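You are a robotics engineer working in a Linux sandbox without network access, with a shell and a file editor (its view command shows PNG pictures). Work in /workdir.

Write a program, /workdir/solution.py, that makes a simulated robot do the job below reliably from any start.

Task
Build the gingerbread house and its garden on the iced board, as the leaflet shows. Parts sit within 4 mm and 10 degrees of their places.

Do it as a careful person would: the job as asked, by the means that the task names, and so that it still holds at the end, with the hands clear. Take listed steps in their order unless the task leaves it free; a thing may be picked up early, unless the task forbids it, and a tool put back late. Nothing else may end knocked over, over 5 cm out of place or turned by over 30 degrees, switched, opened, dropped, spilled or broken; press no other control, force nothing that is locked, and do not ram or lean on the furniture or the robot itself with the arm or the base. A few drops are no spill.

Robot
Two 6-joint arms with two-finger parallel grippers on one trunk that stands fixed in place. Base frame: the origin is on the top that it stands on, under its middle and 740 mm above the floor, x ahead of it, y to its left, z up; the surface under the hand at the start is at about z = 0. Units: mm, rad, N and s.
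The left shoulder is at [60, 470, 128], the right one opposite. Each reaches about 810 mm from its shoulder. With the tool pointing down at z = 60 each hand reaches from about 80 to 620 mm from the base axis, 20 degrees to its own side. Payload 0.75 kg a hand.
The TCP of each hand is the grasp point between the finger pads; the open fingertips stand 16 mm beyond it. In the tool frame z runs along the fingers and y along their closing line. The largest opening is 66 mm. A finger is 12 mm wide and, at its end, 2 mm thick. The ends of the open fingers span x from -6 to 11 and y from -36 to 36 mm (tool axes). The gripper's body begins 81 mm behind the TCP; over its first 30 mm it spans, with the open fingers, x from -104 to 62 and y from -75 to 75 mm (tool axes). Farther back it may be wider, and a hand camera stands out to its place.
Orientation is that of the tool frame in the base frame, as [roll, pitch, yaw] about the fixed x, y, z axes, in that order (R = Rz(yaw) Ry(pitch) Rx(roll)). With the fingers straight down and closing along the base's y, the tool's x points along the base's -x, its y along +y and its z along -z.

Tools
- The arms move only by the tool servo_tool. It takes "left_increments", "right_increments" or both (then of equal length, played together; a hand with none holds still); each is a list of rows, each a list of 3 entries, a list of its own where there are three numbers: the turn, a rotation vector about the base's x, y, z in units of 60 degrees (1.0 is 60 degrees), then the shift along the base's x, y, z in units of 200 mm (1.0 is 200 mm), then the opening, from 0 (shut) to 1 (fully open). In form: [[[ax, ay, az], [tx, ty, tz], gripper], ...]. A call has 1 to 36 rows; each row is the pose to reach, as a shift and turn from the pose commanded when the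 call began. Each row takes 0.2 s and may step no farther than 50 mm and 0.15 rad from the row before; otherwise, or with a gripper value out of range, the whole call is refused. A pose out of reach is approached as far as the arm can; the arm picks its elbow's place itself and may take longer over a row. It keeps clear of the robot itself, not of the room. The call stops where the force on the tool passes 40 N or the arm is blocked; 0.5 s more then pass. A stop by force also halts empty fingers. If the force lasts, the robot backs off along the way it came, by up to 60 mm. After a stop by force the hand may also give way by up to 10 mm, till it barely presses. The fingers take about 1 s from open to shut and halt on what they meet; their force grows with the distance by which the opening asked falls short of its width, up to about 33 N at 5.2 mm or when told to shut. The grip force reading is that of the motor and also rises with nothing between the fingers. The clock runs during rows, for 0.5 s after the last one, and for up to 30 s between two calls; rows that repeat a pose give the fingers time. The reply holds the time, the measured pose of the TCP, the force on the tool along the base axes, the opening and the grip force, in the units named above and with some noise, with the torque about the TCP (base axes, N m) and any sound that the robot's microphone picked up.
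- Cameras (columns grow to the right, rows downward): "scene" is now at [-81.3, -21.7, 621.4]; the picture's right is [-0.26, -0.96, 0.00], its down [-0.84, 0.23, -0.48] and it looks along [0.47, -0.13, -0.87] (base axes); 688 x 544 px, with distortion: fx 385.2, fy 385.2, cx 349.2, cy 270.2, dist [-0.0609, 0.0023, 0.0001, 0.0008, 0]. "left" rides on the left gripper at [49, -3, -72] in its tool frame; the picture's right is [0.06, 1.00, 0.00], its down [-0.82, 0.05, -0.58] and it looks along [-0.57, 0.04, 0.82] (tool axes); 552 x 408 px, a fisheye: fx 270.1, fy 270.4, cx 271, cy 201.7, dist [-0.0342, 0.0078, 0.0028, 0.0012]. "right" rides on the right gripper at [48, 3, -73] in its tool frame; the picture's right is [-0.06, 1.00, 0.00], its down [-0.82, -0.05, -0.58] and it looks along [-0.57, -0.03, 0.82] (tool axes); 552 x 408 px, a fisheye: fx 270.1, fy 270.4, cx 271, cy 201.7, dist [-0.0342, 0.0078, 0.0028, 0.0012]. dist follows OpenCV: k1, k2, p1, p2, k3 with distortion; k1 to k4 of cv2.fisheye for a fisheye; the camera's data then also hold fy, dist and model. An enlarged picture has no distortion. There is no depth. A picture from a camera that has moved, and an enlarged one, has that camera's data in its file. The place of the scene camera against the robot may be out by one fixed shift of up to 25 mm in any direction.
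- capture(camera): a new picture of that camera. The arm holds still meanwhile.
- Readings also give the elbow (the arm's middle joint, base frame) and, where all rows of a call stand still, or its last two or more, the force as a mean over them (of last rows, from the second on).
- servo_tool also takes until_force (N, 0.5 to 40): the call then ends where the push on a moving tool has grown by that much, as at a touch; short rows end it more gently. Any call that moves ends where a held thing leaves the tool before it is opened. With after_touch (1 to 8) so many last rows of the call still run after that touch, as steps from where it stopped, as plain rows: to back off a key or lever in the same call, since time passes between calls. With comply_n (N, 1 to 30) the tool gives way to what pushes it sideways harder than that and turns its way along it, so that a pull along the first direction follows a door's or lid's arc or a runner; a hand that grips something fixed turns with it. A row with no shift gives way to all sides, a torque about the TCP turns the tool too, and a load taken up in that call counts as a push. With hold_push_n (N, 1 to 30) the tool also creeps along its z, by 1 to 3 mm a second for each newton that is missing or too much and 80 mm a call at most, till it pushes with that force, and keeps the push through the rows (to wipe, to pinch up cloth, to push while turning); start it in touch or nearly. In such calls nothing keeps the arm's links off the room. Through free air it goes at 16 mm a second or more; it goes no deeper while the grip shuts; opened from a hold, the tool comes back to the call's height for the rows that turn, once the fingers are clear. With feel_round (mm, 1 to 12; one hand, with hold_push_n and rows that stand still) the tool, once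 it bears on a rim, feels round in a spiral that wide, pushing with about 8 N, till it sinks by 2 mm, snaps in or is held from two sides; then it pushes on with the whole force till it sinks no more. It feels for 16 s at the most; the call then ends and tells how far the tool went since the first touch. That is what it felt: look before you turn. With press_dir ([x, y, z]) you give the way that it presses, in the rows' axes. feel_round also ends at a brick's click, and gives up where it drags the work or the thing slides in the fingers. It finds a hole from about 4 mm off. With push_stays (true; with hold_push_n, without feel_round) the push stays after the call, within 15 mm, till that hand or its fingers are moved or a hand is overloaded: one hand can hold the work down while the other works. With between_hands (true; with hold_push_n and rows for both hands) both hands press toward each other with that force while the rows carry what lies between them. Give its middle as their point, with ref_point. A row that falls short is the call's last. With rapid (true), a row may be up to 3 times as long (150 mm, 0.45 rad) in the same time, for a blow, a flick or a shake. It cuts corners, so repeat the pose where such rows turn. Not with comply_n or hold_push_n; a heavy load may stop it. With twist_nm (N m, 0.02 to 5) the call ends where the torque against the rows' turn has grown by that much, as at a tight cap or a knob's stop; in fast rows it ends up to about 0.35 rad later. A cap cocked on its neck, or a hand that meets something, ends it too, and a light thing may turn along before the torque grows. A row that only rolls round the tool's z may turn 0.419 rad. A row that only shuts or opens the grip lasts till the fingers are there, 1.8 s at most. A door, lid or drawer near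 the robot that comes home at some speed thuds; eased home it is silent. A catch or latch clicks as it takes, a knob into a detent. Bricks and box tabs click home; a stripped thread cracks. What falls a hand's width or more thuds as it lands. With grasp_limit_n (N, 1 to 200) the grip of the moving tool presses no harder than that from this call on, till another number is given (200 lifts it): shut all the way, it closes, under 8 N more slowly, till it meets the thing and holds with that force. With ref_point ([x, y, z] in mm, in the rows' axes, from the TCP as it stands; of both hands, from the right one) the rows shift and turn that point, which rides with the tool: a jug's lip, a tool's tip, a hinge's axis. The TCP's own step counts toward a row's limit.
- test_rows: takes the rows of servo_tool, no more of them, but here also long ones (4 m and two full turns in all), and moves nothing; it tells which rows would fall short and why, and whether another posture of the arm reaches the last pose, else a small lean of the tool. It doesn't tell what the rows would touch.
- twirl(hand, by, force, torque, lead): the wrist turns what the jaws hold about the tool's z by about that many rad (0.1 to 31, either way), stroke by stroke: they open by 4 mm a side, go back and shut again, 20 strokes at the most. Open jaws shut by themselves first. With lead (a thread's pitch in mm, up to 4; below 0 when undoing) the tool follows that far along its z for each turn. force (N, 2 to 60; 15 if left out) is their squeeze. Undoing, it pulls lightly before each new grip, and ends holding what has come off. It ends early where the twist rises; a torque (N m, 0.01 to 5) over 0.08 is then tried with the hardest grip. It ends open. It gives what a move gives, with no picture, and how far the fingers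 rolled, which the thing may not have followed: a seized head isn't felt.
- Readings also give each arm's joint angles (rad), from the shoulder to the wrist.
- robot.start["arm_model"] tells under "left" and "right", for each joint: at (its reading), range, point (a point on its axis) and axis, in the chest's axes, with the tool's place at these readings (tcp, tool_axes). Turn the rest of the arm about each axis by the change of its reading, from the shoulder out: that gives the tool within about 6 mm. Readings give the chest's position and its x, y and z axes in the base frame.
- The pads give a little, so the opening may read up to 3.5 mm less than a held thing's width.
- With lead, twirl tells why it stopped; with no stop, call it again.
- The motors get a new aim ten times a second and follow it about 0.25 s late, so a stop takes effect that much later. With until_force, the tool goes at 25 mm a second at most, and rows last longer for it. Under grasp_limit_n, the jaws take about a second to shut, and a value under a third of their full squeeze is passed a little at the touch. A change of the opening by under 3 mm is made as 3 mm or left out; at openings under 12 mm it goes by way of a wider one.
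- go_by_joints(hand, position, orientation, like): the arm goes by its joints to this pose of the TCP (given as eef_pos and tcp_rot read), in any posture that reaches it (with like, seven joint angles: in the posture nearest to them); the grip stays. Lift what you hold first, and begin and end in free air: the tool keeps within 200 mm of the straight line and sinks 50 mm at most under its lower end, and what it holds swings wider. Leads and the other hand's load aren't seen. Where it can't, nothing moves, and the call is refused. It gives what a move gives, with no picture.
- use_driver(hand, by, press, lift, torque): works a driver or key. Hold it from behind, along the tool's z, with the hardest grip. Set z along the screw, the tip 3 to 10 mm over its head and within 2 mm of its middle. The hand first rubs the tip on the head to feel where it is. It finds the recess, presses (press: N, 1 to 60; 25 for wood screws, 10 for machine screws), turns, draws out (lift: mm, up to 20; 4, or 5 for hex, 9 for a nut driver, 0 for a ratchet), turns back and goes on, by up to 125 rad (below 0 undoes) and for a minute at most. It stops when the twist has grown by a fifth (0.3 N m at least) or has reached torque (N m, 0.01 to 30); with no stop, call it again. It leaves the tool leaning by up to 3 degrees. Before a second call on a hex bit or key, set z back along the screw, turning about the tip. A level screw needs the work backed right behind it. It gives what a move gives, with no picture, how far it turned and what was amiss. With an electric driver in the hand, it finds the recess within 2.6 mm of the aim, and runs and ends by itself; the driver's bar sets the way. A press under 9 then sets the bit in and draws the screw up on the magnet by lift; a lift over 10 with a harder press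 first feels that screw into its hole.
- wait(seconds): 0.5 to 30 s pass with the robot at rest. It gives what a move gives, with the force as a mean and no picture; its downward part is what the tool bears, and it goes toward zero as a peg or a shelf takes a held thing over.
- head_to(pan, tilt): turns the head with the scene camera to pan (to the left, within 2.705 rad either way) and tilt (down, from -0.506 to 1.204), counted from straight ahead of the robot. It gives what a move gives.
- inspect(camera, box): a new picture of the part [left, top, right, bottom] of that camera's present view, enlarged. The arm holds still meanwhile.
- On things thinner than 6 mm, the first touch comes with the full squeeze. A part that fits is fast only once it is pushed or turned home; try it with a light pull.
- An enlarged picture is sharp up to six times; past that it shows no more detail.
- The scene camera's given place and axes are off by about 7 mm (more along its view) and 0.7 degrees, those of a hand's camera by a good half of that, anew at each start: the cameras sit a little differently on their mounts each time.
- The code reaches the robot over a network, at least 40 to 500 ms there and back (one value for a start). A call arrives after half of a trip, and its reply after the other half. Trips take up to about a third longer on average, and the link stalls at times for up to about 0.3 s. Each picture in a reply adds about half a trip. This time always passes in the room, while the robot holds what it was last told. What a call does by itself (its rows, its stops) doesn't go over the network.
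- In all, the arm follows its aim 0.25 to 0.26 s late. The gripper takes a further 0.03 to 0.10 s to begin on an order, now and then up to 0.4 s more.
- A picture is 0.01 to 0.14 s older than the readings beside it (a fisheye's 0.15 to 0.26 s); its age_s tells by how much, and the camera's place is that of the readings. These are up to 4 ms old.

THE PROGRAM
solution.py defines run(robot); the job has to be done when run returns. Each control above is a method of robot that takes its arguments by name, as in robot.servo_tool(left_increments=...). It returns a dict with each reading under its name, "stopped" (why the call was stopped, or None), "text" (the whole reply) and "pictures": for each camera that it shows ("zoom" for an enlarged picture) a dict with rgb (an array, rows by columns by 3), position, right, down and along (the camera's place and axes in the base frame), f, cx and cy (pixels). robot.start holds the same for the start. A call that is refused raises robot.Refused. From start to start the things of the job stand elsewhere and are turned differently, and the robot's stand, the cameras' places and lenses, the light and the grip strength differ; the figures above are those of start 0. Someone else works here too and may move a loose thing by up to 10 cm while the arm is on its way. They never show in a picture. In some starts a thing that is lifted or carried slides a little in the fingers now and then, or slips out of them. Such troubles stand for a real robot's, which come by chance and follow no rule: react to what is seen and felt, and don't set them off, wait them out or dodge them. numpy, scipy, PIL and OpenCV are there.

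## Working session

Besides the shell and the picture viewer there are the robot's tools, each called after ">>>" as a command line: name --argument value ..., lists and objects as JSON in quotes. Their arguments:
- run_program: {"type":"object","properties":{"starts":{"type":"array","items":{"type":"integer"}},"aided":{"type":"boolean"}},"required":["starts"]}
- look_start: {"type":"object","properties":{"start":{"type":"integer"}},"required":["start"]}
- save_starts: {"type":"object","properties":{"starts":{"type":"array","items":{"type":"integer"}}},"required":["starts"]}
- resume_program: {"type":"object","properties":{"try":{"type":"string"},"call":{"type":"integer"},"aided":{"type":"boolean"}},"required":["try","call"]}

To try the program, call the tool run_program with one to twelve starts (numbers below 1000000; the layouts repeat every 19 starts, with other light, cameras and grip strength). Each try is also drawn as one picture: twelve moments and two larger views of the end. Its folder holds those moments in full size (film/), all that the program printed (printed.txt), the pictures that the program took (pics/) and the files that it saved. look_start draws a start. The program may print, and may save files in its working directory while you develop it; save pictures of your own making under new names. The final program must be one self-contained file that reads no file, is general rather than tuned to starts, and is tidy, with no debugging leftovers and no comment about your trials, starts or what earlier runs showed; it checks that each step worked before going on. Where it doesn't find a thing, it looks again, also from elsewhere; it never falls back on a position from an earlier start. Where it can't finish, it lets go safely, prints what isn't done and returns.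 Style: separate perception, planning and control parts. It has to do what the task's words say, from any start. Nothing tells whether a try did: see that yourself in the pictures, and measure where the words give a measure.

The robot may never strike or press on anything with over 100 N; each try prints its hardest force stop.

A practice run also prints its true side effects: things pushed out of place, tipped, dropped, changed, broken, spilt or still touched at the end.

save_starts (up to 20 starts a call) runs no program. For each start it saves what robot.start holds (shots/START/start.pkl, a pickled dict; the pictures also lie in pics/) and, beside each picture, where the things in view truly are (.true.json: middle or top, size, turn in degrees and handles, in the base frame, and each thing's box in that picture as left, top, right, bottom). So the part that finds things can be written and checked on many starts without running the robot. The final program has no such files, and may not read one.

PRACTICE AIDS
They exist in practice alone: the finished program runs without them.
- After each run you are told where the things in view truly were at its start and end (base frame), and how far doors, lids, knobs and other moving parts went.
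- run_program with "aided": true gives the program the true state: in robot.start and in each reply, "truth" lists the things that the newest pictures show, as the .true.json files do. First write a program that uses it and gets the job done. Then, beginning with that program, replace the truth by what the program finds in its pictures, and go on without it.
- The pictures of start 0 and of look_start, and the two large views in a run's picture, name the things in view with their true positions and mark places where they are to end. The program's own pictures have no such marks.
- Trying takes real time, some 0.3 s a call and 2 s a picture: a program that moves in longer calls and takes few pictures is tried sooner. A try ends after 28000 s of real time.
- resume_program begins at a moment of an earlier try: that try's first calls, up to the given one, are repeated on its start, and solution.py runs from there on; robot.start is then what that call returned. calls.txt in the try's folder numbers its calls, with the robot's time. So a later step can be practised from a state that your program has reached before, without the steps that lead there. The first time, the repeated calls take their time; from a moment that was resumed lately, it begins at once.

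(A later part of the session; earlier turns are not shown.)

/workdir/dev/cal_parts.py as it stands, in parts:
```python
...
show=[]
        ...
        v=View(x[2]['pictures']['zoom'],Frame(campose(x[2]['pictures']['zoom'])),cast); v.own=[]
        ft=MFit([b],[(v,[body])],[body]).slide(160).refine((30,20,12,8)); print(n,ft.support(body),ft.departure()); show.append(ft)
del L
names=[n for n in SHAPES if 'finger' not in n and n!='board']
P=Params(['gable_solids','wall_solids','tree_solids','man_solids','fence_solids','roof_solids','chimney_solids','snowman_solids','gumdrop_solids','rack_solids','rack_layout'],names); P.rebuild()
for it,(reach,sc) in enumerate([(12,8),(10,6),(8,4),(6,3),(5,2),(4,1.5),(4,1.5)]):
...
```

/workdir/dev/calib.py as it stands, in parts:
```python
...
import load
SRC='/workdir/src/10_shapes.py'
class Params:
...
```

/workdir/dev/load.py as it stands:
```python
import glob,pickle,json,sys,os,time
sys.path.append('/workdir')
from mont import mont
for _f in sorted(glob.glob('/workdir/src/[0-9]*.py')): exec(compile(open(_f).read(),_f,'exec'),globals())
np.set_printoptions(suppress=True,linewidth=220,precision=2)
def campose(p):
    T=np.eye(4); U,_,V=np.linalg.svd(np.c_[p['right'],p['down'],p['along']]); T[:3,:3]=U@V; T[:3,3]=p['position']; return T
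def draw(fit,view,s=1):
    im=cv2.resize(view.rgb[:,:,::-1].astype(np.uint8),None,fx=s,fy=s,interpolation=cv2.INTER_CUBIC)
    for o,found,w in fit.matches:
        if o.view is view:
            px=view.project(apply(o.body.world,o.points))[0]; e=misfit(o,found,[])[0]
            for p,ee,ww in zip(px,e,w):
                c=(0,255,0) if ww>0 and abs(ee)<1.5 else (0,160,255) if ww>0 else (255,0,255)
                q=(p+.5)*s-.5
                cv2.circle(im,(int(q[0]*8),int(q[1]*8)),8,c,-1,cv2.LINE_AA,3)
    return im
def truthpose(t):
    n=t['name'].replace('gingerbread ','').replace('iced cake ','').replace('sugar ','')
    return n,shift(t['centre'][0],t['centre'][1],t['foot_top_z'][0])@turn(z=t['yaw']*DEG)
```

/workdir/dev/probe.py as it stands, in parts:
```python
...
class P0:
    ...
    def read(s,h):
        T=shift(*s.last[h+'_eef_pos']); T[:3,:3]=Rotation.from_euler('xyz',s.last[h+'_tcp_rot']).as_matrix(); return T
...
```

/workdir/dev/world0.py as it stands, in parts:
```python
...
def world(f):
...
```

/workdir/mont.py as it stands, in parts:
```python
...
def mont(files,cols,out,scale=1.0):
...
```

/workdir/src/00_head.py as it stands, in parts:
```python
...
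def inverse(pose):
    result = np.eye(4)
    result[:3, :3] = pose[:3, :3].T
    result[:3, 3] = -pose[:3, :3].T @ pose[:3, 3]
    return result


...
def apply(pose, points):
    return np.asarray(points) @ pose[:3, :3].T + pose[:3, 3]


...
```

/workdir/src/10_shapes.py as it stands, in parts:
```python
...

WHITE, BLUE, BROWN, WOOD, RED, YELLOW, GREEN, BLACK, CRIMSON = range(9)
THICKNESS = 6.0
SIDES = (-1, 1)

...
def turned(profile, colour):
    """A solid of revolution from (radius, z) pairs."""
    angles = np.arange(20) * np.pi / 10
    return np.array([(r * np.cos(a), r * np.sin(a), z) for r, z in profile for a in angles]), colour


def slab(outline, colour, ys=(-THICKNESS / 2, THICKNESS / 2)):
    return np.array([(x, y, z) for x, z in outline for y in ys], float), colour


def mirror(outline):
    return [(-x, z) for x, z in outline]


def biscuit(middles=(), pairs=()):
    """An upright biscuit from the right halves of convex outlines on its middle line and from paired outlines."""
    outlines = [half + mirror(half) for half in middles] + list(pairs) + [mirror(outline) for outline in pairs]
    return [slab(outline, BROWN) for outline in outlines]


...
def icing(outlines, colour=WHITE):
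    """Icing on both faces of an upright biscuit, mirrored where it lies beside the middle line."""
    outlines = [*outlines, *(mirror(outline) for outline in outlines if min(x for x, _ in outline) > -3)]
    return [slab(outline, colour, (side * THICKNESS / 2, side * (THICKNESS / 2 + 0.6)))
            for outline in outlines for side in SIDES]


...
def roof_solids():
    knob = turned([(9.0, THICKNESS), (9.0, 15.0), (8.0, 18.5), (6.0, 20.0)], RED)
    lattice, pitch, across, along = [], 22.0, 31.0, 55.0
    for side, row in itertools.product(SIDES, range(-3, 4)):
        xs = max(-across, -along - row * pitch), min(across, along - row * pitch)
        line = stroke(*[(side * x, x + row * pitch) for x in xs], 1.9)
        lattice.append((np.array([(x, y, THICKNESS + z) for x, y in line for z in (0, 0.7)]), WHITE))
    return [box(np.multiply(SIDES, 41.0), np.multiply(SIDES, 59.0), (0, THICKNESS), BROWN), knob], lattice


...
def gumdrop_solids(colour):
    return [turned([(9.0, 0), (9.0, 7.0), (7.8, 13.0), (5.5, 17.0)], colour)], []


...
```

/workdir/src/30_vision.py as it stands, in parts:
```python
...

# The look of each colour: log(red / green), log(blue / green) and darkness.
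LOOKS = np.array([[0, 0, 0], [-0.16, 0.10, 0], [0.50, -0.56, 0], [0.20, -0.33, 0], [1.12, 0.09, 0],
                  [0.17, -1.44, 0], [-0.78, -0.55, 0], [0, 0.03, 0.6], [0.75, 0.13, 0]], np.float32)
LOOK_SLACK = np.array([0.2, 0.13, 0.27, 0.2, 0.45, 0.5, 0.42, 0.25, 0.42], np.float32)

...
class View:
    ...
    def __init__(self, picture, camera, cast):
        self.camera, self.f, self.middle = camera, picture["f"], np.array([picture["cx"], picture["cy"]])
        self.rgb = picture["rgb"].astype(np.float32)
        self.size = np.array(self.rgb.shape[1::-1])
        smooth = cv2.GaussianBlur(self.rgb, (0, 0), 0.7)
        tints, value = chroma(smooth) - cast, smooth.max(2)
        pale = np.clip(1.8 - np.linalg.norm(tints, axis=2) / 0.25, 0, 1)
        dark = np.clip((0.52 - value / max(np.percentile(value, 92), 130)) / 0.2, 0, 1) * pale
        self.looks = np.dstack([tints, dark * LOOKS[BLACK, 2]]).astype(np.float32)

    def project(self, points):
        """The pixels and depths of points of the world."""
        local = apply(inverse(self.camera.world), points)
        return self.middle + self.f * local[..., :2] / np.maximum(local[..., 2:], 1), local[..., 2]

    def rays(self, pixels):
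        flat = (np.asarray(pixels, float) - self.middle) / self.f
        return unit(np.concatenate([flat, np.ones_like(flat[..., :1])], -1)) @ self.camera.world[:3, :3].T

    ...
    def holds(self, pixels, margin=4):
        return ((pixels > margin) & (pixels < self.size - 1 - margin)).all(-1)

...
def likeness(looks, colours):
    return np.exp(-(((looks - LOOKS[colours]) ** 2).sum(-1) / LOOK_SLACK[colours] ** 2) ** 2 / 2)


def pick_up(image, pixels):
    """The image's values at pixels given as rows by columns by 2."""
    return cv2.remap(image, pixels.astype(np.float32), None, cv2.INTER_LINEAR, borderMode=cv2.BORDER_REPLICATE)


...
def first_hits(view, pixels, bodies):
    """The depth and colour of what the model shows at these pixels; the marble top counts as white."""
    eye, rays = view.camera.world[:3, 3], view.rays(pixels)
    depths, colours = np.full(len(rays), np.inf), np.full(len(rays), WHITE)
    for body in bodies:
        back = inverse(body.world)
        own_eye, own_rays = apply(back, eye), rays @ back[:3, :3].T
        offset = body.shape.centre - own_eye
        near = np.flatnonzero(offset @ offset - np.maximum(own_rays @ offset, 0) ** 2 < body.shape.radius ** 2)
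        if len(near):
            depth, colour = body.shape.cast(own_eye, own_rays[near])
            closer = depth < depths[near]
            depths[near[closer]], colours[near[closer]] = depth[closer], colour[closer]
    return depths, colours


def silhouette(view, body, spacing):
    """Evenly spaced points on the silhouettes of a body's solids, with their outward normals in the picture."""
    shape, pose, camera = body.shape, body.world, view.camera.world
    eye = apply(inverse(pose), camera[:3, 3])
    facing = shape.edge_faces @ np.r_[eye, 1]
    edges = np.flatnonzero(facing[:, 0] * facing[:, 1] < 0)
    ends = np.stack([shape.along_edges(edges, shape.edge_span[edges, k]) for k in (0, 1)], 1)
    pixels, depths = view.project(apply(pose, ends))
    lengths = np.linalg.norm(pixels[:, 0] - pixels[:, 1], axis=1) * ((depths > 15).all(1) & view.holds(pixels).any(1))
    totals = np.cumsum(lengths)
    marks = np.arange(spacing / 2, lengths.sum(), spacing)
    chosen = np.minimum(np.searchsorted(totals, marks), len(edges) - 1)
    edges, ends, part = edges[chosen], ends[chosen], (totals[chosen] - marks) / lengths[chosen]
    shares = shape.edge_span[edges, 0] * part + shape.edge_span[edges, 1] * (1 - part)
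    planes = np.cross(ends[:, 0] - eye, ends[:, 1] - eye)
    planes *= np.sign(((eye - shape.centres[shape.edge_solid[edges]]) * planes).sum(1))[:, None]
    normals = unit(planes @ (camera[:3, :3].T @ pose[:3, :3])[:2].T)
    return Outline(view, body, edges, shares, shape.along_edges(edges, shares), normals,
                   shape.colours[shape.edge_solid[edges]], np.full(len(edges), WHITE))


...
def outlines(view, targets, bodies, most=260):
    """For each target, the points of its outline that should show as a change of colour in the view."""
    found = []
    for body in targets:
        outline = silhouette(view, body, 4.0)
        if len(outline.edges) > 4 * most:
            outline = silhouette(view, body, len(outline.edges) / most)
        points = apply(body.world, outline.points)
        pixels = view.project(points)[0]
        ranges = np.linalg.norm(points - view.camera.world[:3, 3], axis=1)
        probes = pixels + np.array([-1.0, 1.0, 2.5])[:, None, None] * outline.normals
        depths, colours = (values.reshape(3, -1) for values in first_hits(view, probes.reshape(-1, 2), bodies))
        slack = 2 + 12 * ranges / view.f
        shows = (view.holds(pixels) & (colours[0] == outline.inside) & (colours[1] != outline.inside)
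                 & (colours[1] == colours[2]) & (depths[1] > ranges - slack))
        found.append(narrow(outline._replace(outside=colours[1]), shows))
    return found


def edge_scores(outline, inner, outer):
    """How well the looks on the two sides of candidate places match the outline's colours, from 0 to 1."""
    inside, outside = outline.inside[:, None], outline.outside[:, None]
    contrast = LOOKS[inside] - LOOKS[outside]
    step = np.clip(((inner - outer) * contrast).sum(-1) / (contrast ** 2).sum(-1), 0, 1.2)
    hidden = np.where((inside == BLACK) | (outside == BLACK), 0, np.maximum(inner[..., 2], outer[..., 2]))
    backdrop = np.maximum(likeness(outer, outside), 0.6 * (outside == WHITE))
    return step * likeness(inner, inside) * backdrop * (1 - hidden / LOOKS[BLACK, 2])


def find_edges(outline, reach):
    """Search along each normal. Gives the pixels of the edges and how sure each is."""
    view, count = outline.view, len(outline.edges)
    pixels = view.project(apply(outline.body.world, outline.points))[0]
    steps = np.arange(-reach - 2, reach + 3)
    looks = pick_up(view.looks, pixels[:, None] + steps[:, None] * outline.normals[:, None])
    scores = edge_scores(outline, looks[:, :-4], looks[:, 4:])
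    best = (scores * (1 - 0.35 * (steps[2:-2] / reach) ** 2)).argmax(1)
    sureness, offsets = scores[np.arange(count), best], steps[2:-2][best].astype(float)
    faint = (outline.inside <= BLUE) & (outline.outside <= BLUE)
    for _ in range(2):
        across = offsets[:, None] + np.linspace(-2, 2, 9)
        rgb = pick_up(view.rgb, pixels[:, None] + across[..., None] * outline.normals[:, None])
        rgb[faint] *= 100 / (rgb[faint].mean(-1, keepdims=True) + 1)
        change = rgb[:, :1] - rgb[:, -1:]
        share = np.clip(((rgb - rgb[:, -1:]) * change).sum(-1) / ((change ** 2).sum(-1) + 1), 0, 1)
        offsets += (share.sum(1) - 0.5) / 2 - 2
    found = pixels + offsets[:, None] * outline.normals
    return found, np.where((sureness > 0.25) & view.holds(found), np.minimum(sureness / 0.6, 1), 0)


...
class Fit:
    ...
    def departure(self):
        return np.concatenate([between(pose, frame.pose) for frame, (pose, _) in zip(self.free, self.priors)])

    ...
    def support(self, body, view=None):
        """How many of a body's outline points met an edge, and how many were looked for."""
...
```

```bash
cd /workdir; cat mont.py; cat > dev/parked.py <<'E'
from load import *
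def parked(n):
    L=pickle.load(open(glob.glob(f'/workdir/runs/0[01][09]_start{n}/log.pkl')[0],'rb'))
    d={'tiles':[]}
    for x in L:
        if x[0]=='tile': d['tiles'].append(x[1]['pictures']['zoom'])
        elif x[0] in('start','wide','left'): d[x[0]]=x[1]
    return d
if __name__=='__main__':
    ims=[parked(n)['wide']['pictures']['scene']['rgb'][:,:,::-1] for n in map(int,sys.argv[1:])]
    mont(ims,3,'../v/a.png',1)
E
cd dev; python3 parked.py 0 3 5 7 13 16; cat ../shots/0/pics/000_scene.true.json | head -c 2500
```

```text
import cv2,numpy as np,sys
def mont(files,cols,out,scale=1.0):
    ims=[cv2.imread(f) if isinstance(f,str) else f for f in files]
    h=max(i.shape[0] for i in ims);w=max(i.shape[1] for i in ims)
    rows=(len(ims)+cols-1)//cols
    M=np.zeros((rows*h,cols*w,3),np.uint8)
    for k,i in enumerate(ims):
        M[(k//cols)*h:(k//cols)*h+i.shape[0],(k%cols)*w:(k%cols)*w+i.shape[1]]=i
    if scale!=1: M=cv2.resize(M,None,fx=scale,fy=scale,interpolation=cv2.INTER_AREA if scale<1 else cv2.INTER_CUBIC)
    cv2.imwrite(out,M)
if __name__=='__main__':
    mont(sys.argv[4:],int(sys.argv[2]),sys.argv[1],float(sys.argv[3]))
{"time_s": 0.0, "things": [{"name": "iced cake board", "centre": [342.0, -131.0, 11.0], "size": [264.0, 230.0, 22.0], "yaw": 87.0, "tilt": 0, "foot_top_z": [0.0, 22.0], "box": [272, 181, 425, 300]}, {"name": "window gable", "centre": [492.0, 106.0, 62.0], "size": [148.0, 7.0, 104.0], "yaw": -94.0, "tilt": 0, "foot_top_z": [10.0, 114.0], "box": [175, 177, 248, 198]}, {"name": "door gable", "centre": [450.0, 109.0, 62.0], "size": [148.0, 7.0, 104.0], "yaw": -94.0, "tilt": 0, "foot_top_z": [10.0, 114.0], "box": [174, 187, 249, 219]}, {"name": "gingerbread wall", "centre": [366.0, 115.0, 40.0], "size": [77.0, 7.0, 60.0], "yaw": -94.0,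 "tilt": 0, "foot_top_z": [10.0, 70.0], "box": [190, 230, 240, 255]}, {"name": "gingerbread wall", "centre": [408.0, 112.0, 40.0], "size": [77.0, 7.0, 60.0], "yaw": -94.0, "tilt": 0, "foot_top_z": [10.0, 70.0], "box": [190, 212, 239, 236]}, {"name": "gingerbread roof", "centre": [263.0, 96.0, 10.0], "size": [82.0, 118.0, 20.0], "yaw": -104.0, "tilt": 0, "foot_top_z": [0.0, 20.0], "box": [212, 268, 263, 328]}, {"name": "gingerbread roof", "centre": [193.0, 260.0, 10.0], "size": [82.0, 118.0, 20.0], "yaw": -89.0, "tilt": 0, "foot_top_z": [0.0, 20.0], "box": [126, 318, 178, 395]}, {"name": "gingerbread chimney", "centre": [97.0, 31.0, 20.0], "size": [34.0, 24.0, 40.0], "yaw": 159.0, "tilt": 0, "foot_top_z": [0.0, 40.0], "box": [279, 358, 298, 384]}, {"name": "gingerbread tree", "centre": [432.0, -332.0, 50.0], "size": [50.0, 7.0, 80.0], "yaw": -95.0, "tilt": 0, "foot_top_z": [10.0, 90.0], "box": [411, 152, 433, 180]}, {"name": "gingerbread tree", "centre": [474.0, -335.0, 50.0], "size": [50.0, 7.0, 80.0], "yaw": -95.0, "tilt": 0, "foot_top_z": [10.0, 90.0], "box": [406, 138, 427, 167]}, {"name": "gingerbread man", "centre": [390.0, -328.0, 44.0], "size": [49.0, 7.0, 68.0], "yaw": -95.0, "tilt": 0, "foot_top_z": [10.0, 79.0], "box": [419, 171, 442, 195]}, {"name": "sugar snowman", "centre": [138.0, -251.0, 24.0], "size": [25.0, 25.0, 48.0], "yaw": -139.0, "tilt": 0, "foot_top_z": [0.0, 48.0], "box": [431, 296, 448, 316]}, {"name": "gingerbread fence", "centre": [307.0, -321.0, 29.0], "size": [58.0, 7.0, 38.0], "yaw": -95.0, "tilt": 0, "foot_top_z": [10.0, 48.0], "box": [425, 212, 457, 228]}, {"name": "gingerbread fence", "centre": [349.0, -325.0, 29.0], "size": [58.0, 7.0, 38.0], "yaw": -95.0, "tilt": 0, "foot_top_z": [10.0, 48.0], "box": [419, 196, 450, 212]}, {"name": "red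 gumdrop", "centre": [212.0, -531.0, 9.0], "size": [18.0, 18.
```

View /workdir/v/a.png

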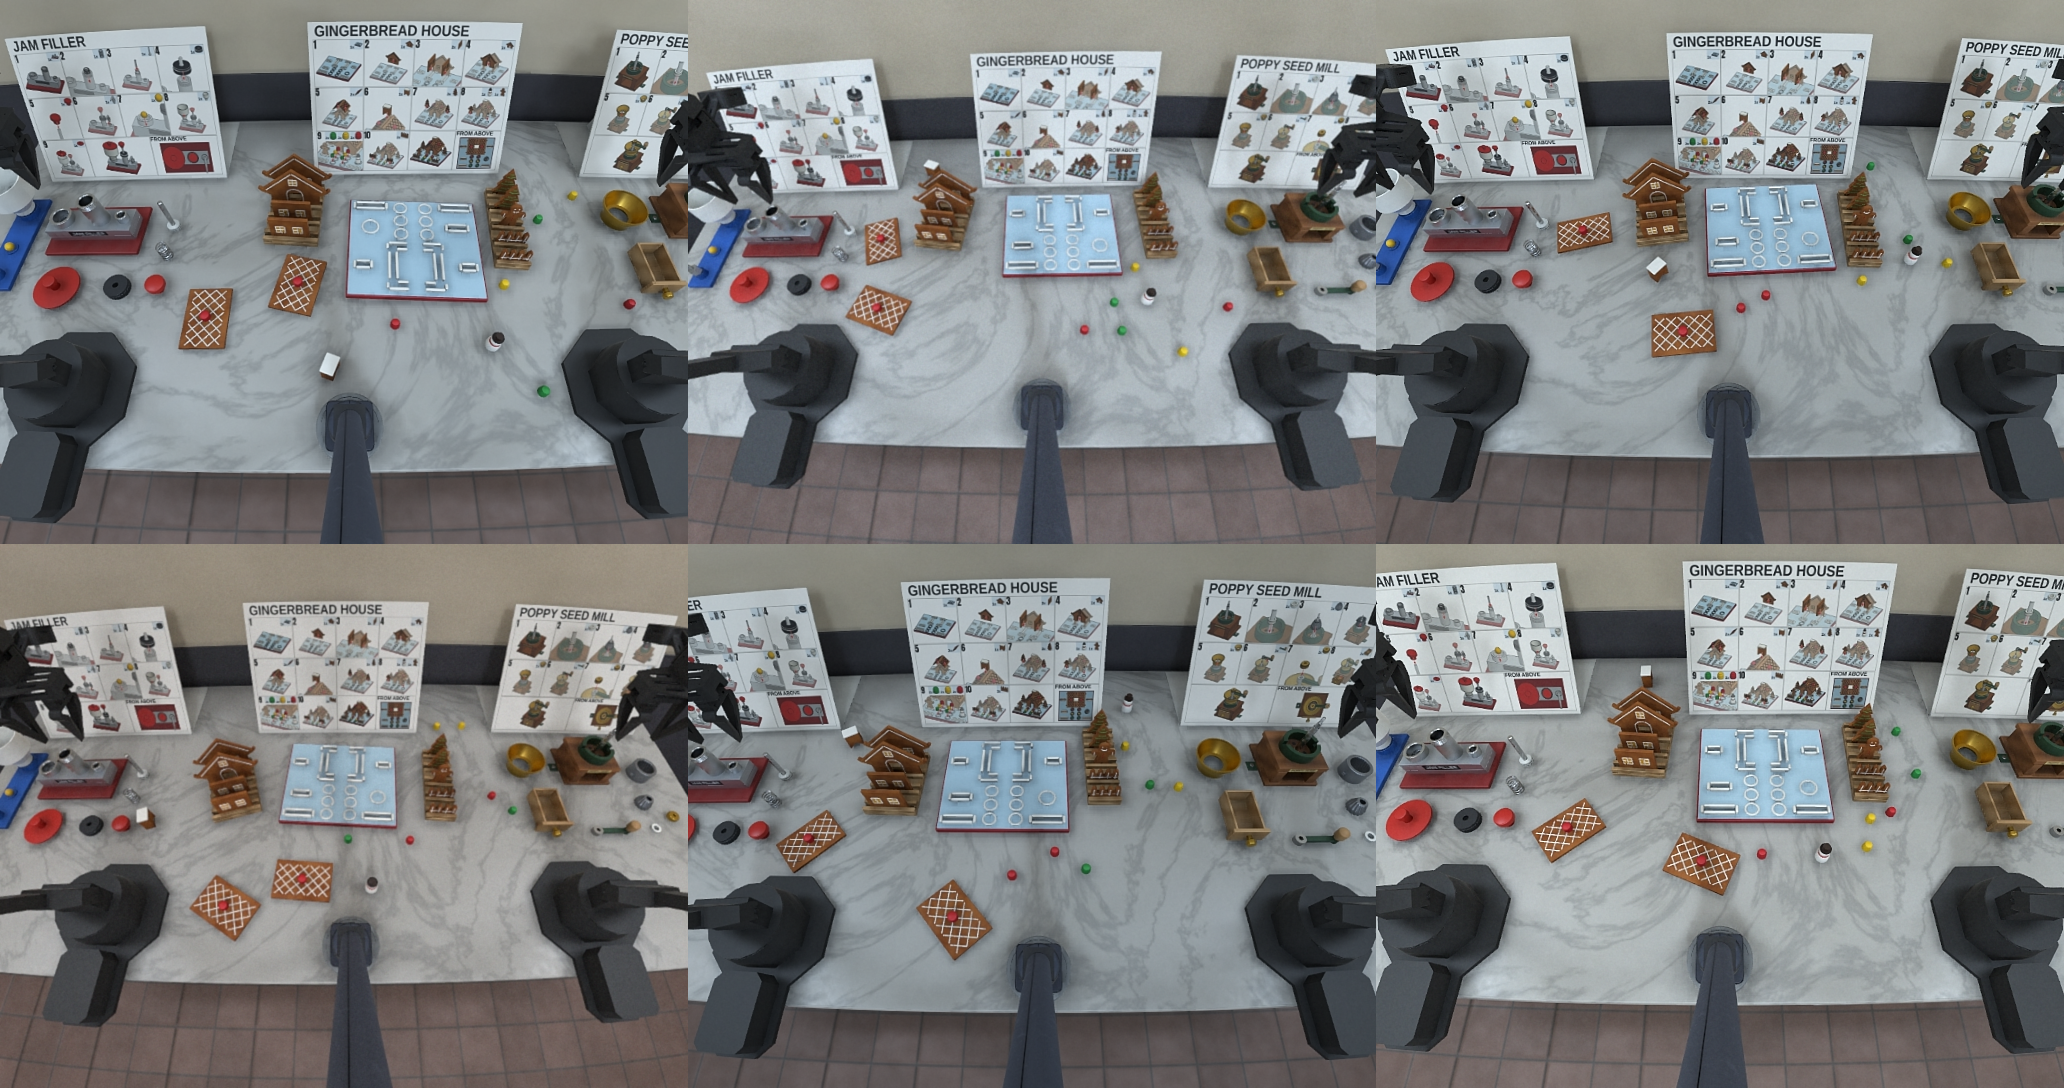

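```bash
cd /workdir/dev; cat > t3.py <<'E'
from parked import *
ims=[]
for n in range(19):
    d=parked(n); w=d['wide']['pictures']['scene']
    # stitch tiles into one pinhole picture
    C=campose(w); f=w['f']*4; W,H=3000,1100
    u,v=np.meshgrid(np.arange(W),np.arange(H)); rays=np.stack([(u-1500)/f,(v-1100)/f,np.ones_like(u)],-1)@C[:3,:3].T
    out=np.zeros((H,W,3),np.uint8)
    for t in d['tiles'][:8]:
        l=rays@campose(t)[:3,:3]; px=np.stack([t['cx']+t['f']*l[...,0]/l[...,2],t['cy']+t['f']*l[...,1]/l[...,2]],-1)
        ok=(px[...,0]>0)&(px[...,0]<t['rgb'].shape[1]-1)&(px[...,1]>0)&(px[...,1]<t['rgb'].shape[0]-1)
        out[ok]=pick_up(t['rgb'],px)[ok]
    b=d['start']['truth'][0]['centre']
    l=apply(inverse(C),[b[0]+200,b[1]-40,30]); x,y=int(1500+f*l[0]/l[2]),int(1100+f*l[1]/l[2])
    ims.append(out[max(0,y-190):y+60,x-450:x+450,::-1][:250])
print(t['rgb'].shape,t['f'],t['cx'],t['cy'],t['along'],w['along'])
mont(ims,3,'../v/a.png',.75)
E
python3 t3.py
```

```text
(541, 688, 3) 1461.6 -617.4 414.5 [ 0.5   0.   -0.87] [ 0.5   0.   -0.87]
```

View /workdir/v/a.png

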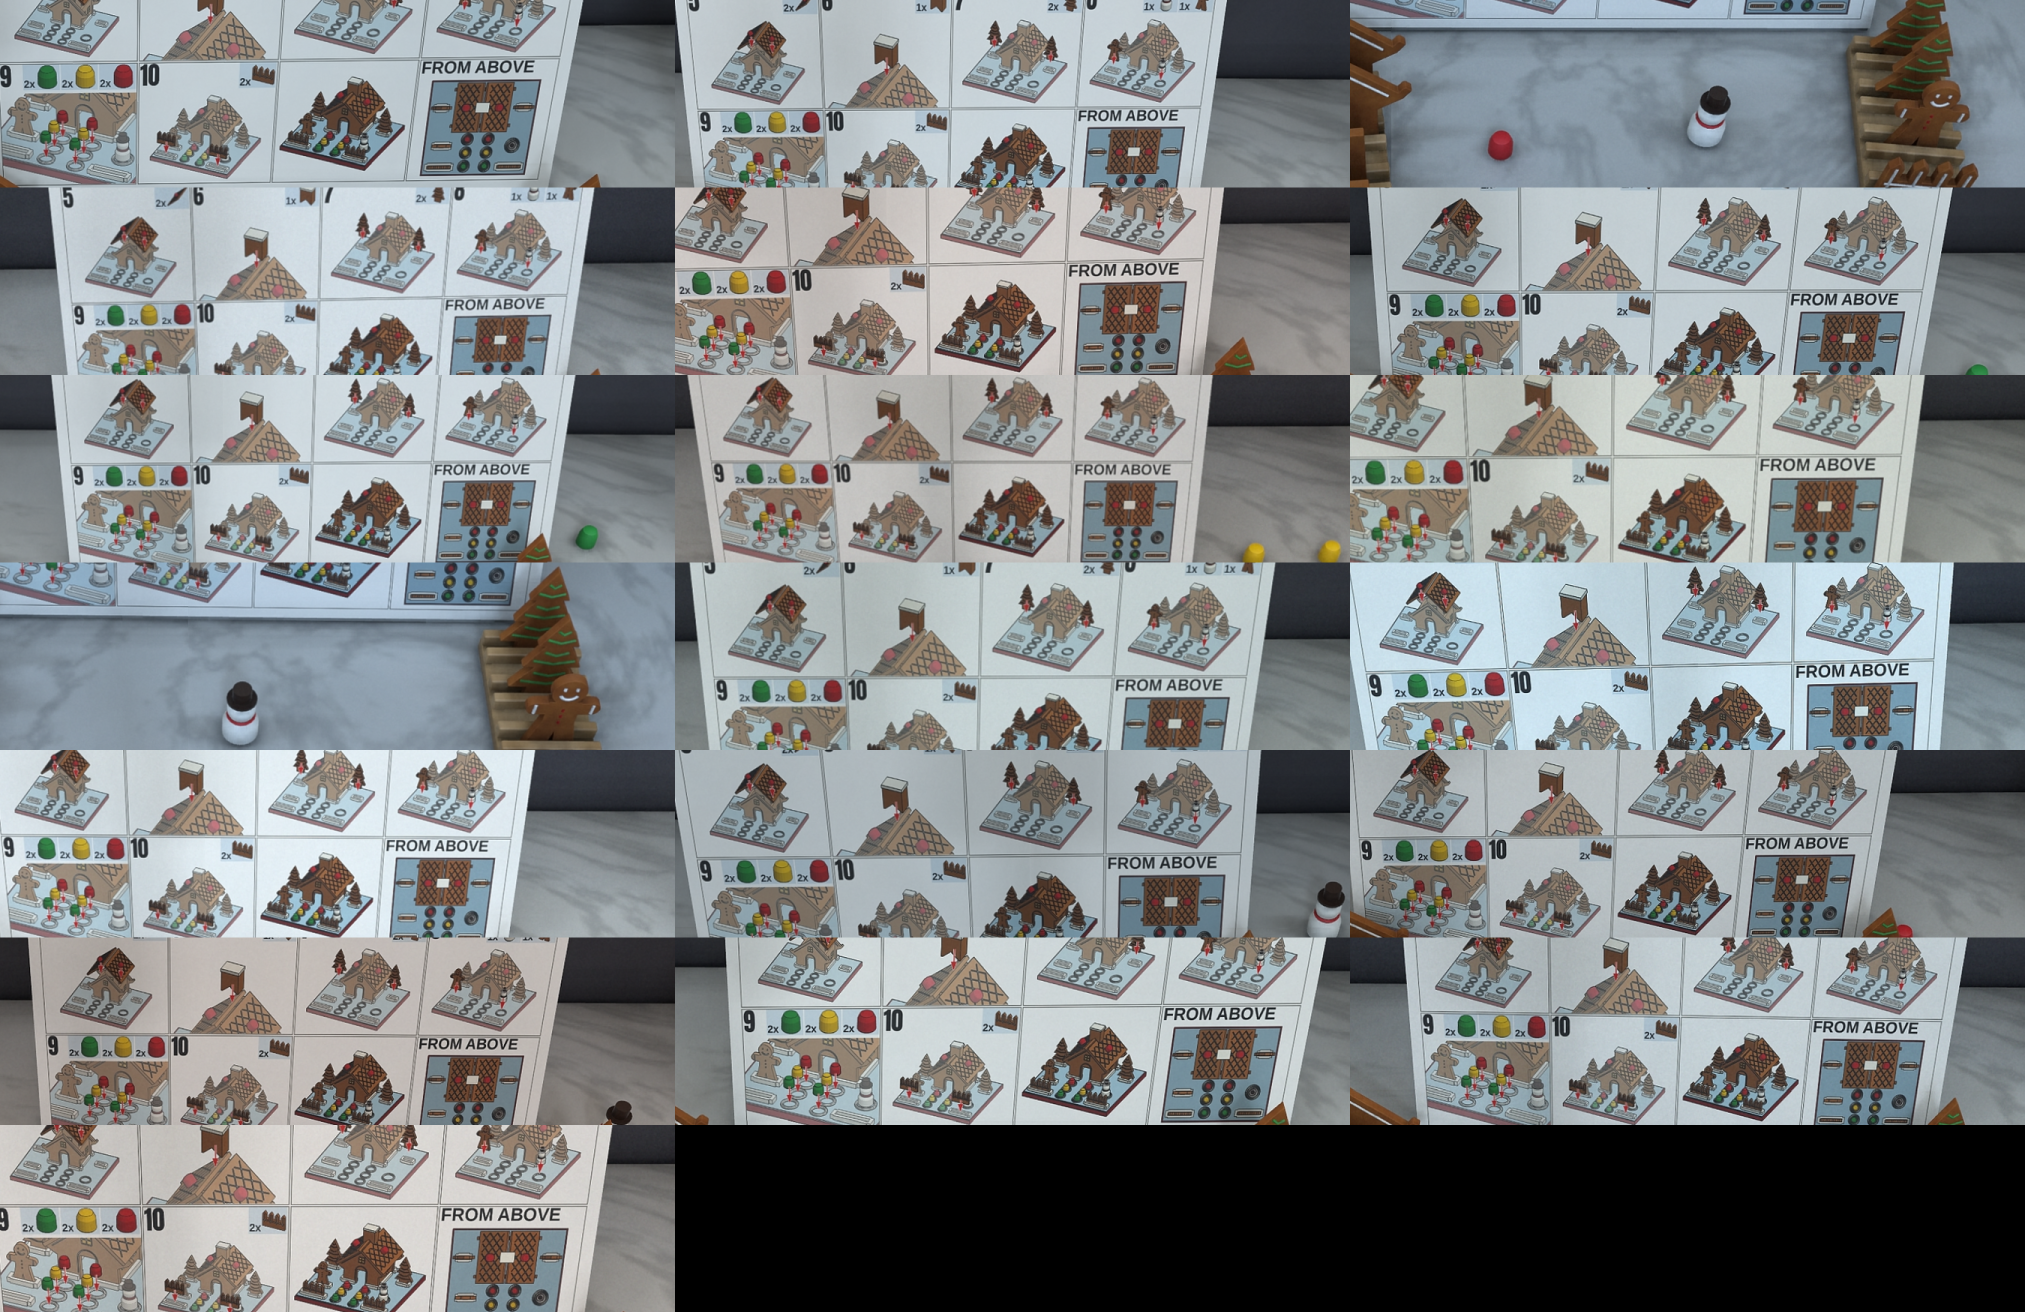

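```bash
cd /workdir; ls runs/010_start10; python3 - <<'E'
import re
p='src/10_shapes.py'; s=open(p).read()
s=s.replace("WHITE, BLUE, BROWN, WOOD, RED, YELLOW, GREEN, BLACK, CRIMSON = range(9)\nTHICKNESS = 6.0\n","WHITE, BLUE, BROWN, WOOD, RED, YELLOW, GREEN, BLACK, CRIMSON, MARBLE = range(10)\nTHICKNESS = 5.6\n")
s=s.replace("return [turned([(9.0, 0), (9.0, 7.0), (7.8, 13.0), (5.5, 17.0)], colour)], []","return [turned([(8.9, 0), (8.9, 8.5), (8.0, 12.5), (6.3, 15.3), (3.2, 17.0)], colour)], []")
s=s.replace("def slab(outline, colour, ys=(-THICKNESS / 2, THICKNESS / 2)):\n    return np.array([(x, y, z) for x, z in outline for y in ys], float), colour","def slab(outline, colour, ys):\n    return np.array([(x, y, z) for x, z in outline for y in ys], float), colour")
s=s.replace("return [slab(outline, BROWN) for outline in outlines]","return [slab(outline, BROWN, np.multiply(SIDES, half_thickness()[0])) for outline in outlines]")
s=s.replace("(side * THICKNESS / 2, side * (THICKNESS / 2 + 0.6))","np.multiply(side, half_thickness())")
s=s.replace("def mirror(outline):","def half_thickness():\n    return 2.8, 3.4\n\n\ndef mirror(outline):")
s=s.replace("""    knob = turned([(9.0, THICKNESS), (9.0, 15.0), (8.0, 18.5), (6.0, 20.0)], RED)""","""    thick = 5.6
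    knob = turned([(9.0, thick), (9.0, 15.0), (8.0, 18.0), (5.0, 20.0)], RED)""").replace("THICKNESS + z","thick + z").replace("(0, THICKNESS), BROWN","(0, thick), BROWN")
open(p,'w').write(s)
p='src/30_vision.py'; s=open(p).read()
s=s.replace("""# The look of each colour: log(red / green), log(blue / green) and darkness.
LOOKS = np.array([[0, 0, 0], [-0.16, 0.10, 0], [0.50, -0.56, 0], [0.20, -0.33, 0], [1.12, 0.09, 0],
                  [0.17, -1.44, 0], [-0.78, -0.55, 0], [0, 0.03, 0.6], [0.75, 0.13, 0]], np.float32)
LOOK_SLACK = np.array([0.2, 0.13, 0.27, 0.2, 0.45, 0.5, 0.42, 0.25, 0.42], np.float32)""",
"""# The look of each colour: log(red / green), log(blue / green) and darkness.
LOOKS = np.array([[0, 0, 0], [-0.16, 0.10, 0], [0.50, -0.56, 0], [0.20, -0.33, 0], [1.12, 0.09, 0],
                  [0.17, -1.44, 0], [-0.78, -0.55, 0], [0, 0.03, 0.6], [0.75, 0.13, 0], [0, 0, 0]], np.float32)
LOOK_SLACK = np.array([0.2, 0.13, 0.27, 0.2, 0.45, 0.5, 0.42, 0.25, 0.42, 0.2], np.float32)""")
s=s.replace("np.dstack([tints, dark * LOOKS[BLACK, 2]])","np.dstack([tints, dark * LOOKS[BLACK, 2], np.log(value + 6)])")
s=s.replace("(((looks - LOOKS[colours]) ** 2)","(((looks[..., :3] - LOOKS[colours]) ** 2)")
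s=s.replace('''at these pixels; the marble top counts as white."""''','''at these pixels."""''').replace("np.full(len(rays), WHITE)","np.full(len(rays), MARBLE)").replace("np.full(len(edges), WHITE)","np.full(len(edges), MARBLE)")
s=s.replace("""np.array([-1.0, 1.0, 2.5])[:, None, None] * outline.normals
        depths, colours = (values.reshape(3, -1) for values""","""np.array([-1.0, 1.0, 2.5, -2.5])[:, None, None] * outline.normals
        depths, colours = (values.reshape(4, -1) for values""").replace("& (colours[1] == colours[2]) & (depths","& (colours[1] == colours[2]) & (colours[0] == colours[3]) & (depths")
s=s.replace("""    step = np.clip(((inner - outer) * contrast).sum(-1) / (contrast ** 2).sum(-1), 0, 1.2)
""","""    change = inner - outer
    step = np.where(contrast.any(-1), (change[..., :3] * contrast).sum(-1) / ((contrast ** 2).sum(-1) + 1e-9),
                    change[..., 3] / 0.3).clip(0, 1.2)
""").replace("0.6 * (outside == WHITE)","0.6 * (outside == MARBLE)")
s=s.replace("faint = (outline.inside <= BLUE) & (outline.outside <= BLUE)","faint = ((outline.inside == BLUE) | (outline.outside == BLUE)) & ~LOOKS[outline.inside + outline.outside - BLUE].any(1) if 0 else np.isin(outline.inside, (WHITE, BLUE)) & np.isin(outline.outside, (WHITE, BLUE))")
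s=re.sub(r"faint = .* if 0 else ","faint = ",s)
open(p,'w').write(s)
p='dev/cal_parts.py'; s=open(p).read()
s=s.replace("print(n,ft.support(body),ft.departure()); show.append(ft)","print(n,ft.support(body),ft.departure())\n        if ft.support(body)[0]>.4*ft.support(body)[1]: show.append(ft)")
s=s.replace("P=Params(['gable_solids',","P=Params(['half_thickness','gable_solids',")
open(p,'w').write(s)
E
cd dev; time python3 cal_parts.py flip 2>&1 | cut -c1-260
```

```text
calls.txt
film
film.png
log.pkl
pics
printed.txt
solution.py
wall (208, 340) [ 18.39   9.93 -30.06   0.    -0.01   0.02]
wall (113, 484) [  5.64  10.33 -20.2   -0.11   0.    -0.01]
door (271, 437) [ 24.08  20.52 -25.03   0.08  -0.07   0.01]
door (236, 424) [-21.58 -21.45 -32.3   -0.08  -0.08   0.01]
window (279, 574) [ 29.83  23.47 -13.99   0.06  -0.03   0.05]
window (309, 548) [-13.31 -23.48 -29.14  -0.08  -0.06  -0.01]
fence (415, 556) [  4.06 -16.07 -29.22  -0.06  -0.02   0.  ]
fence (395, 541) [ -4.12  16.47 -29.34   0.04   0.01  -0.  ]
d man (183, 309) [  4.99 -18.37 -32.01   0.02  -0.01   0.  ]
d man (193, 303) [ -3.73  20.69 -32.47  -0.02   0.02  -0.01]
tree (399, 511) [  6.12 -17.52 -26.76  -0.01  -0.02  -0.01]
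tree (392, 511) [ -2.56  18.37 -26.96   0.01   0.01  -0.01]
(50607, np.float64(0.7195352986846186), np.float64(0.7238721915940483))
(50924, np.float64(0.27614462074344637), np.float64(0.9483936847066217))
(50960, np.float64(0.2490449992176819), np.float64(0.9645800627943485))
(50629, np.float64(0.23780929763523928), np.float64(0.971162772324162))
(50562, np.float64(0.2346736878774823), np.float64(0.9727067758395633))
(50471, np.float64(0.22739353757401412), np.float64(0.9756691961720592))
(50444, np.float64(0.22723616108771982), np.float64(0.9753984616604552))
    return 3.37[2.8|0.01], 4.20[3.4|0.02]
    apex, foot, shoulder, eave, notch = (0, 103.29[104.0|0.13]), (49.87[49.5|0.08], 0), (49.80[49.5|0.07], 33.96[32.0|0.12]), (67.74[69.5|0.19], 43.32[41.0|0.17]), (64.49[66.0|0.11], 48.97[48.0|0.12])
    hook = [eave, (73.79[74.0|0.05], 50.52[46.0|0.13]), (69.29[71.0|0.15], 53.85[51.0|0.15]), notch]
    lines = [stroke((0, 96.21[96.0|0.12]), (57.55[58.0|0.09], 47.76[46.5|0.11]), 1.50[2.2|0.03])]
                icing(lines + [square(20.06[20.0|0.05], 31.82[29.0|0.09], 19.73[19.0|0.07])]))
    half, spring = 13.10[13.5|0.04], 37.78[33.0|0.23]
    piping = [((half + 3.43[2.8|0.06]) * c, spring + (half + 2.71[2.8|0.26]) * s) for c, s in arch]
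    lines += [stroke(a, b, 1.77[1.8|0.05]) for a, b in zip([(piping[0][0], 10.54[9.0|0.50])] + piping, piping)]
    return biscuit(pairs=pairs), icing(lines + [square(0, 71.93[67.5|0.12], 17.58[17.5|0.08])])
    half = 38.27[38.5|0.02]
    return biscuit([[(half, 0), (half, 58.96[60.0|0.10])]]), icing([square(17.01[17.0|0.02], 29.70[32.0|0.09], 19.60[19.0|0.04])])
    trunk, low, middle, high = 12.02[11.8|0.05], 13.96[13.5|0.07], 33.83[33.0|0.08], 53.89[53.0|0.09]
    tiers = [[(trunk, 0), (trunk, low)], [(24.62[25.0|0.04], low), (10.78[11.5|0.11], middle)], [(19.66[19.5|0.03], middle), (8.80[9.0|0.09], high)],
             [(13.64[13.5|0.04], high), (0, 79.13[80.0|0.10])]]
    garlands = [((0, 17.71[17.0|0.07]), (17.95[18.0|0.10], 20.71[20.0|0.08])), ((0, 25.74[25.0|0.08]), (10.93[11.0|0.07], 28.69[28.0|0.08])), ((0, 37.74[37.0|0.08]), (13.92[14.0|0.06], 40.68[40.0|0.08])),
                ((0, 45.75[45.0|0.09]), (7.90[8.0|0.07], 48.64[48.0|0.09])), ((0, 57.71[56.5|0.09]), (8.94[9.0|0.06], 60.65[59.5|0.09]))]
    return biscuit(tiers), icing([stroke(a, b, 1.28[1.6|0.03]) for a, b in garlands], GREEN)
    waist, chest, arm, reach, head = (11.04[11.0|0.05], 26.88[26.5|0.29]), 47.05[46.5|0.17], 40.42[39.0|0.10], 19.02[19.0|0.24], 56.39[57.0|0.15]
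    middles = [[(0, 17.00[17.0|1.50]), waist, (waist[0], chest)], [(reach + 5.47[5.7|0.26] * c, arm + 5.17[5.7|0.04] * s) for c, s in quarter],
               [(11.54[11.5|0.04] * c, head + 11.54[11.5|0.17] * s) for c, s in quarter]]
    leg = [(3.04[3.0|0.16], 0), (17.93[18.0|0.07], 0), waist, (0, 17.80[17.0|0.63])]
    return biscuit(middles, [leg]), icing([stroke((19.06[19.0|0.06], arm - 3.84[4.0|0.13]), (19.04[19.0|0.05], arm + 4.01[4.0|0.10]), 1.87[1.8|0.06])])
    half, rail, shoulder, top, pitch, width = 28.86[29.0|0.04], 18.63[20.0|0.07], 30.99[32.0|0.10], 36.26[38.0|0.12], 16.01[16.0|0.01], 4.86[5.0|0.02]
    lines = [stroke((x, 11.47[12.0|0.09]), (x, 31.05[32.0|0.12]), 1.88[1.8|0.03]) for x in xs] + [stroke((0, 15.41[16.0|0.08]), (26.99[27.0|0.07], 15.43[16.0|0.08]), 1.60[1.8|0.04])]
    thick = 5.35[5.6|0.10]
    knob = turned([(8.89[9.0|0.05], thick), (8.99[9.0|0.09], 15.43[15.0|0.65]), (8.52[8.0|0.26], 17.26[18.0|0.60]), (5.00[5.0|1.50], 20.00[20.0|1.50])], RED)
    lattice, pitch, across, along = [], 22.01[22.0|0.01], 31.02[31.0|0.03], 55.04[55.0|0.09]
        line = stroke(*[(side * x, x + row * pitch) for x in xs], 1.68[1.9|0.02])
        lattice.append((np.array([(x, y, thick + z) for x, y in line for z in (0, 0.78[0.7|0.06])]), WHITE))
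    return [box(np.multiply(SIDES, 40.85[41.0|0.03]), np.multiply(SIDES, 58.87[59.0|0.04]), (0, thick), BROWN), knob], lattice
    half, deep, notch, top = 15.65[15.0|0.06], 10.91[10.0|0.04], 11.49[12.5|0.57], 34.51[35.0|0.14]
    cap = rounded_box(np.multiply(SIDES, 16.84[17.0|0.05]), np.multiply(SIDES, 11.94[12.0|0.03]), (top, 39.98[40.0|0.13]), 2, WHITE)
    neck, brim = 20.85[21.0|0.24], 35.84[37.0|0.23]
    return [turned([(10.00[10.0|1.50], 0), (12.49[12.5|0.06], 2.91[4.0|0.22]), (12.54[12.5|0.06], 15.16[16.0|0.44]), (9.00[9.0|1.50], neck)], WHITE),
            turned([(10.20[10.3|0.08], neck), (10.25[10.3|0.46], 24.00[24.0|1.50])], RED), turned([(9.11[9.5|0.12], neck), (10.42[9.5|0.24], brim)], WHITE),
            turned([(10.39[10.0|0.07], brim), (10.46[10.0|0.07], 38.21[39.0|0.26])], BLACK), turned([(6.20[6.2|1.50], brim), (6.54[6.2|0.17], 47.03[48.0|0.34])], BLACK)], []
    return [turned([(8.89[8.9|0.03], 0), (8.62[8.9|0.04], 9.35[8.5|0.27]), (7.84[8.0|0.38], 11.77[12.5|0.94]), (6.43[6.3|0.12], 14.89[15.3|0.17]), (3.02[3.2|1.47], 16.66[17.0|1.38])], colour)], []
    return 9.09[10.0|0.11], 42.04[42.0|0.02]
    xs = np.multiply(SIDES, 54.65[54.0|0.03] if grooves == 4 else 33.74[35.0|0.02])
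    base = box(xs, (ys[0] - 13.69[12.0|0.04], ys[-1] + 13.30[12.0|0.21]), (0, floor), WOOD)
    return [base] + [box(xs, (y + side * 4.92[4.5|0.03], y + side * 12.12[10.5|0.04]), (floor, 18.97[20.0|0.07]), WOOD) for y in ys for side in SIDES], []
board (4984, 5598) [ 0. -0.  0.] [0. 0. 0.]
window gable (1995, 2093) [-0.12  0.09  0.03] [0.28 0.06 0.27]
door gable (2270, 2660) [-0.45  0.37 -0.04] [0.32 0.03 0.26]
wall (526, 707) [-0.33 -0.33 -0.05] [-0.06 -0.04  0.17]
wall (843, 1212) [ 0.15  0.58 -0.03] [0.35 0.02 0.4 ]
roof (2802, 2944) [ 0.85  0.23 -0.07] [-0.05 -0.1   0.15]
roof (2558, 2698) [ 0.63  0.13 -0.04] [ 0.02  0.02 -0.26]
chimney (606, 683) [ 0.25 -0.66 -0.02] [ 0.01 -0.08  0.45]
tree (1676, 2152) [-0.15  0.41 -0.01] [0.08 0.04 0.09]
tree (2396, 2912) [-0.15  0.43  0.07] [ 0.19 -0.04  0.21]
man (812, 952) [-0.19  0.57 -0.01] [ 0.08 -0.   -0.  ]
snowman (548, 638) [-0.11 -0.18 -0.03] [-0.    0.04 -0.01]
fence (814, 1250) [-0.12  0.33 -0.06] [-0.36  0.04  0.04]
fence (957, 1314) [-0.15  0.41  0.01] [-0.29  0.03  0.08]
red gumdrop (89, 109) [-0.28 -0.61 -0.02] [ 0.   -0.   -0.02]
red gumdrop (392, 424) [-0.46  0.32  0.02] [0.   0.   0.01]
house rack (1452, 1663) [-0.35  0.14 -0.06] [0.01 0.02 0.28]
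garden rack (2226, 3057) [-0.03  0.5  -0.15] [-0.01 -0.03  0.11]
[[ 0.15  0.03 -0.04  0.23  0.2   0.18 -0.31 -0.04  0.02 -0.32 -0.23 -0.04  0.27 -0.08 -0.25 -0.17  0.36 -0.44 -0.21  0.14 -0.01 -0.25 -0.1  -0.44 -0.39]
 [ 0.01  0.2  -0.27  0.25  0.37  0.37  0.43  0.48  0.1  -0.16  0.2  -0.72 -0.48 -0.11 -0.67 -0.6  -0.54  0.19 -0.7  -0.49  0.13  0.14  0.14  0.67  0.35]
 [ 0.32  0.21  0.07 -0.03 -0.11  0.1   0.05 -0.02  0.08 -0.01  0.1  -0.48 -0.49 -0.79  0.01 -0.38 -0.45  0.1  -0.03  0.03  0.27 -0.33  0.01  0.18 -1.61]]
board (3781, 4365) [-0. -0.  0.] [ 0. -0. -0.]
window gable (1705, 1741) [-0.8  -1.19  0.04] [0.25 0.04 0.16]
door gable (2004, 2168) [-0.47 -1.03  0.  ] [0.26 0.03 0.15]
wall (1163, 1314) [-0.77 -0.57 -0.01] [-0.05 -0.01  0.22]
wall (970, 1142) [-0.16 -0.76 -0.02] [0.34 0.05 0.29]
roof (2002, 2109) [ 0.44  1.33 -0.04] [0.01 0.01 0.35]
roof (2567, 2718) [ 0.58  1.53 -0.01] [ 0.01  0.01 -0.23]
chimney (506, 585) [-0.8  -0.72 -0.15] [-0.02 -0.01  0.82]
tree (1969, 2512) [-0.28  1.03 -0.02] [-0.01  0.02  0.24]
tree (1852, 2248) [-0.45  1.12  0.03] [ 0.19 -0.02  0.23]
man (908, 1029) [-0.14  1.16 -0.01] [-0.05 -0.01  0.21]
snowman (384, 410) [-1.48  0.13  0.01] [ 0.   -0.01 -0.01]
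fence (712, 1045) [ 0.13  0.97 -0.04] [-0.57  0.01  0.24]
fence (1004, 1348) [-0.01  1.16  0.04] [-0.17  0.03  0.26]
red gumdrop (234, 243) [ 1.72  0.25 -0.01] [-0.    0.   -0.11]
red gumdrop (544, 581) [ 1.66 -0.75  0.01] [ 0.   -0.01  0.01]
house rack (1380, 1433) [-0.72 -1.07  0.01] [ 0.02 -0.02  0.2 ]
garden rack (2413, 3143) [-0.08  1.18 -0.16] [-0.04 -0.07  0.29]
[[ 0.29 -0.15  0.1  -0.2  -0.22  0.05  0.22  0.9   0.19 -0.23  0.15 -0.02 -0.01 -0.53  0.04  0.18 -0.72  0.03  0.18  0.01 -0.31  0.21 -0.4  -0.45 -0.36 -0.27]
 [-0.03 -0.41 -0.49 -0.38 -0.27  0.7   0.23  0.3  -0.27 -0.43 -0.66 -0.78 -0.65 -0.64 -0.5  -0.72 -0.36 -0.76 -0.65  0.01 -0.37 -0.06 -0.25 -0.02 -0.02 -0.19]
 [ 0.06  0.11  0.17 -0.29  0.25  0.01 -0.32 -0.24  0.3   0.21  0.01  0.12 -0.3   0.34  0.01  0.16  0.85  0.46  0.3   0.54  0.02  0.19 -0.08  0.09  0.26  0.26]]
real	0m33.191s
user	0m52.904s
sys	0m0.651s
```

```bash
cd /workdir/dev; cat > t3.py <<'E'
from world0 import *
B,V,A=world('007_start14'); ims=[]
for b in B:
    if b.name in('wall','door gable','fence','man'):
        best=None
        for v in V:
            top=apply(b.world,[0,0,b.shape.high[2]]); px,d=v.project(top)
            if v.h!='scene' and v.holds(px,60) and d>30:
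                e=apply(inverse(b.world),v.camera.world[:3,3]); a=abs(e[1])/np.linalg.norm(e-[0,0,b.shape.high[2]])
                if best is None or a<best[0]: best=(a,v,px,d)
        if best:
            a,v,px,d=best; print(b.name,a,v.f/d); x,y=px.astype(int); im=np.pad(v.rgb,((150,150),(150,150),(0,0)))[y:y+300,x:x+300,::-1].astype(np.uint8); ims.append(im)
mont(ims,3,'../v/a.png',2)
E
python3 t3.py
```

```text
door gable 0.15787183660643248 4.023470084040172
wall 0.24176392781155112 2.755571684858573
wall 0.023518292471347877 3.024300066477296
man 0.1792359055160834 2.5834966765359213
fence 0.0031879224981602185 2.4213980201476484
fence 0.002378000753482609 2.5702698454513224
```

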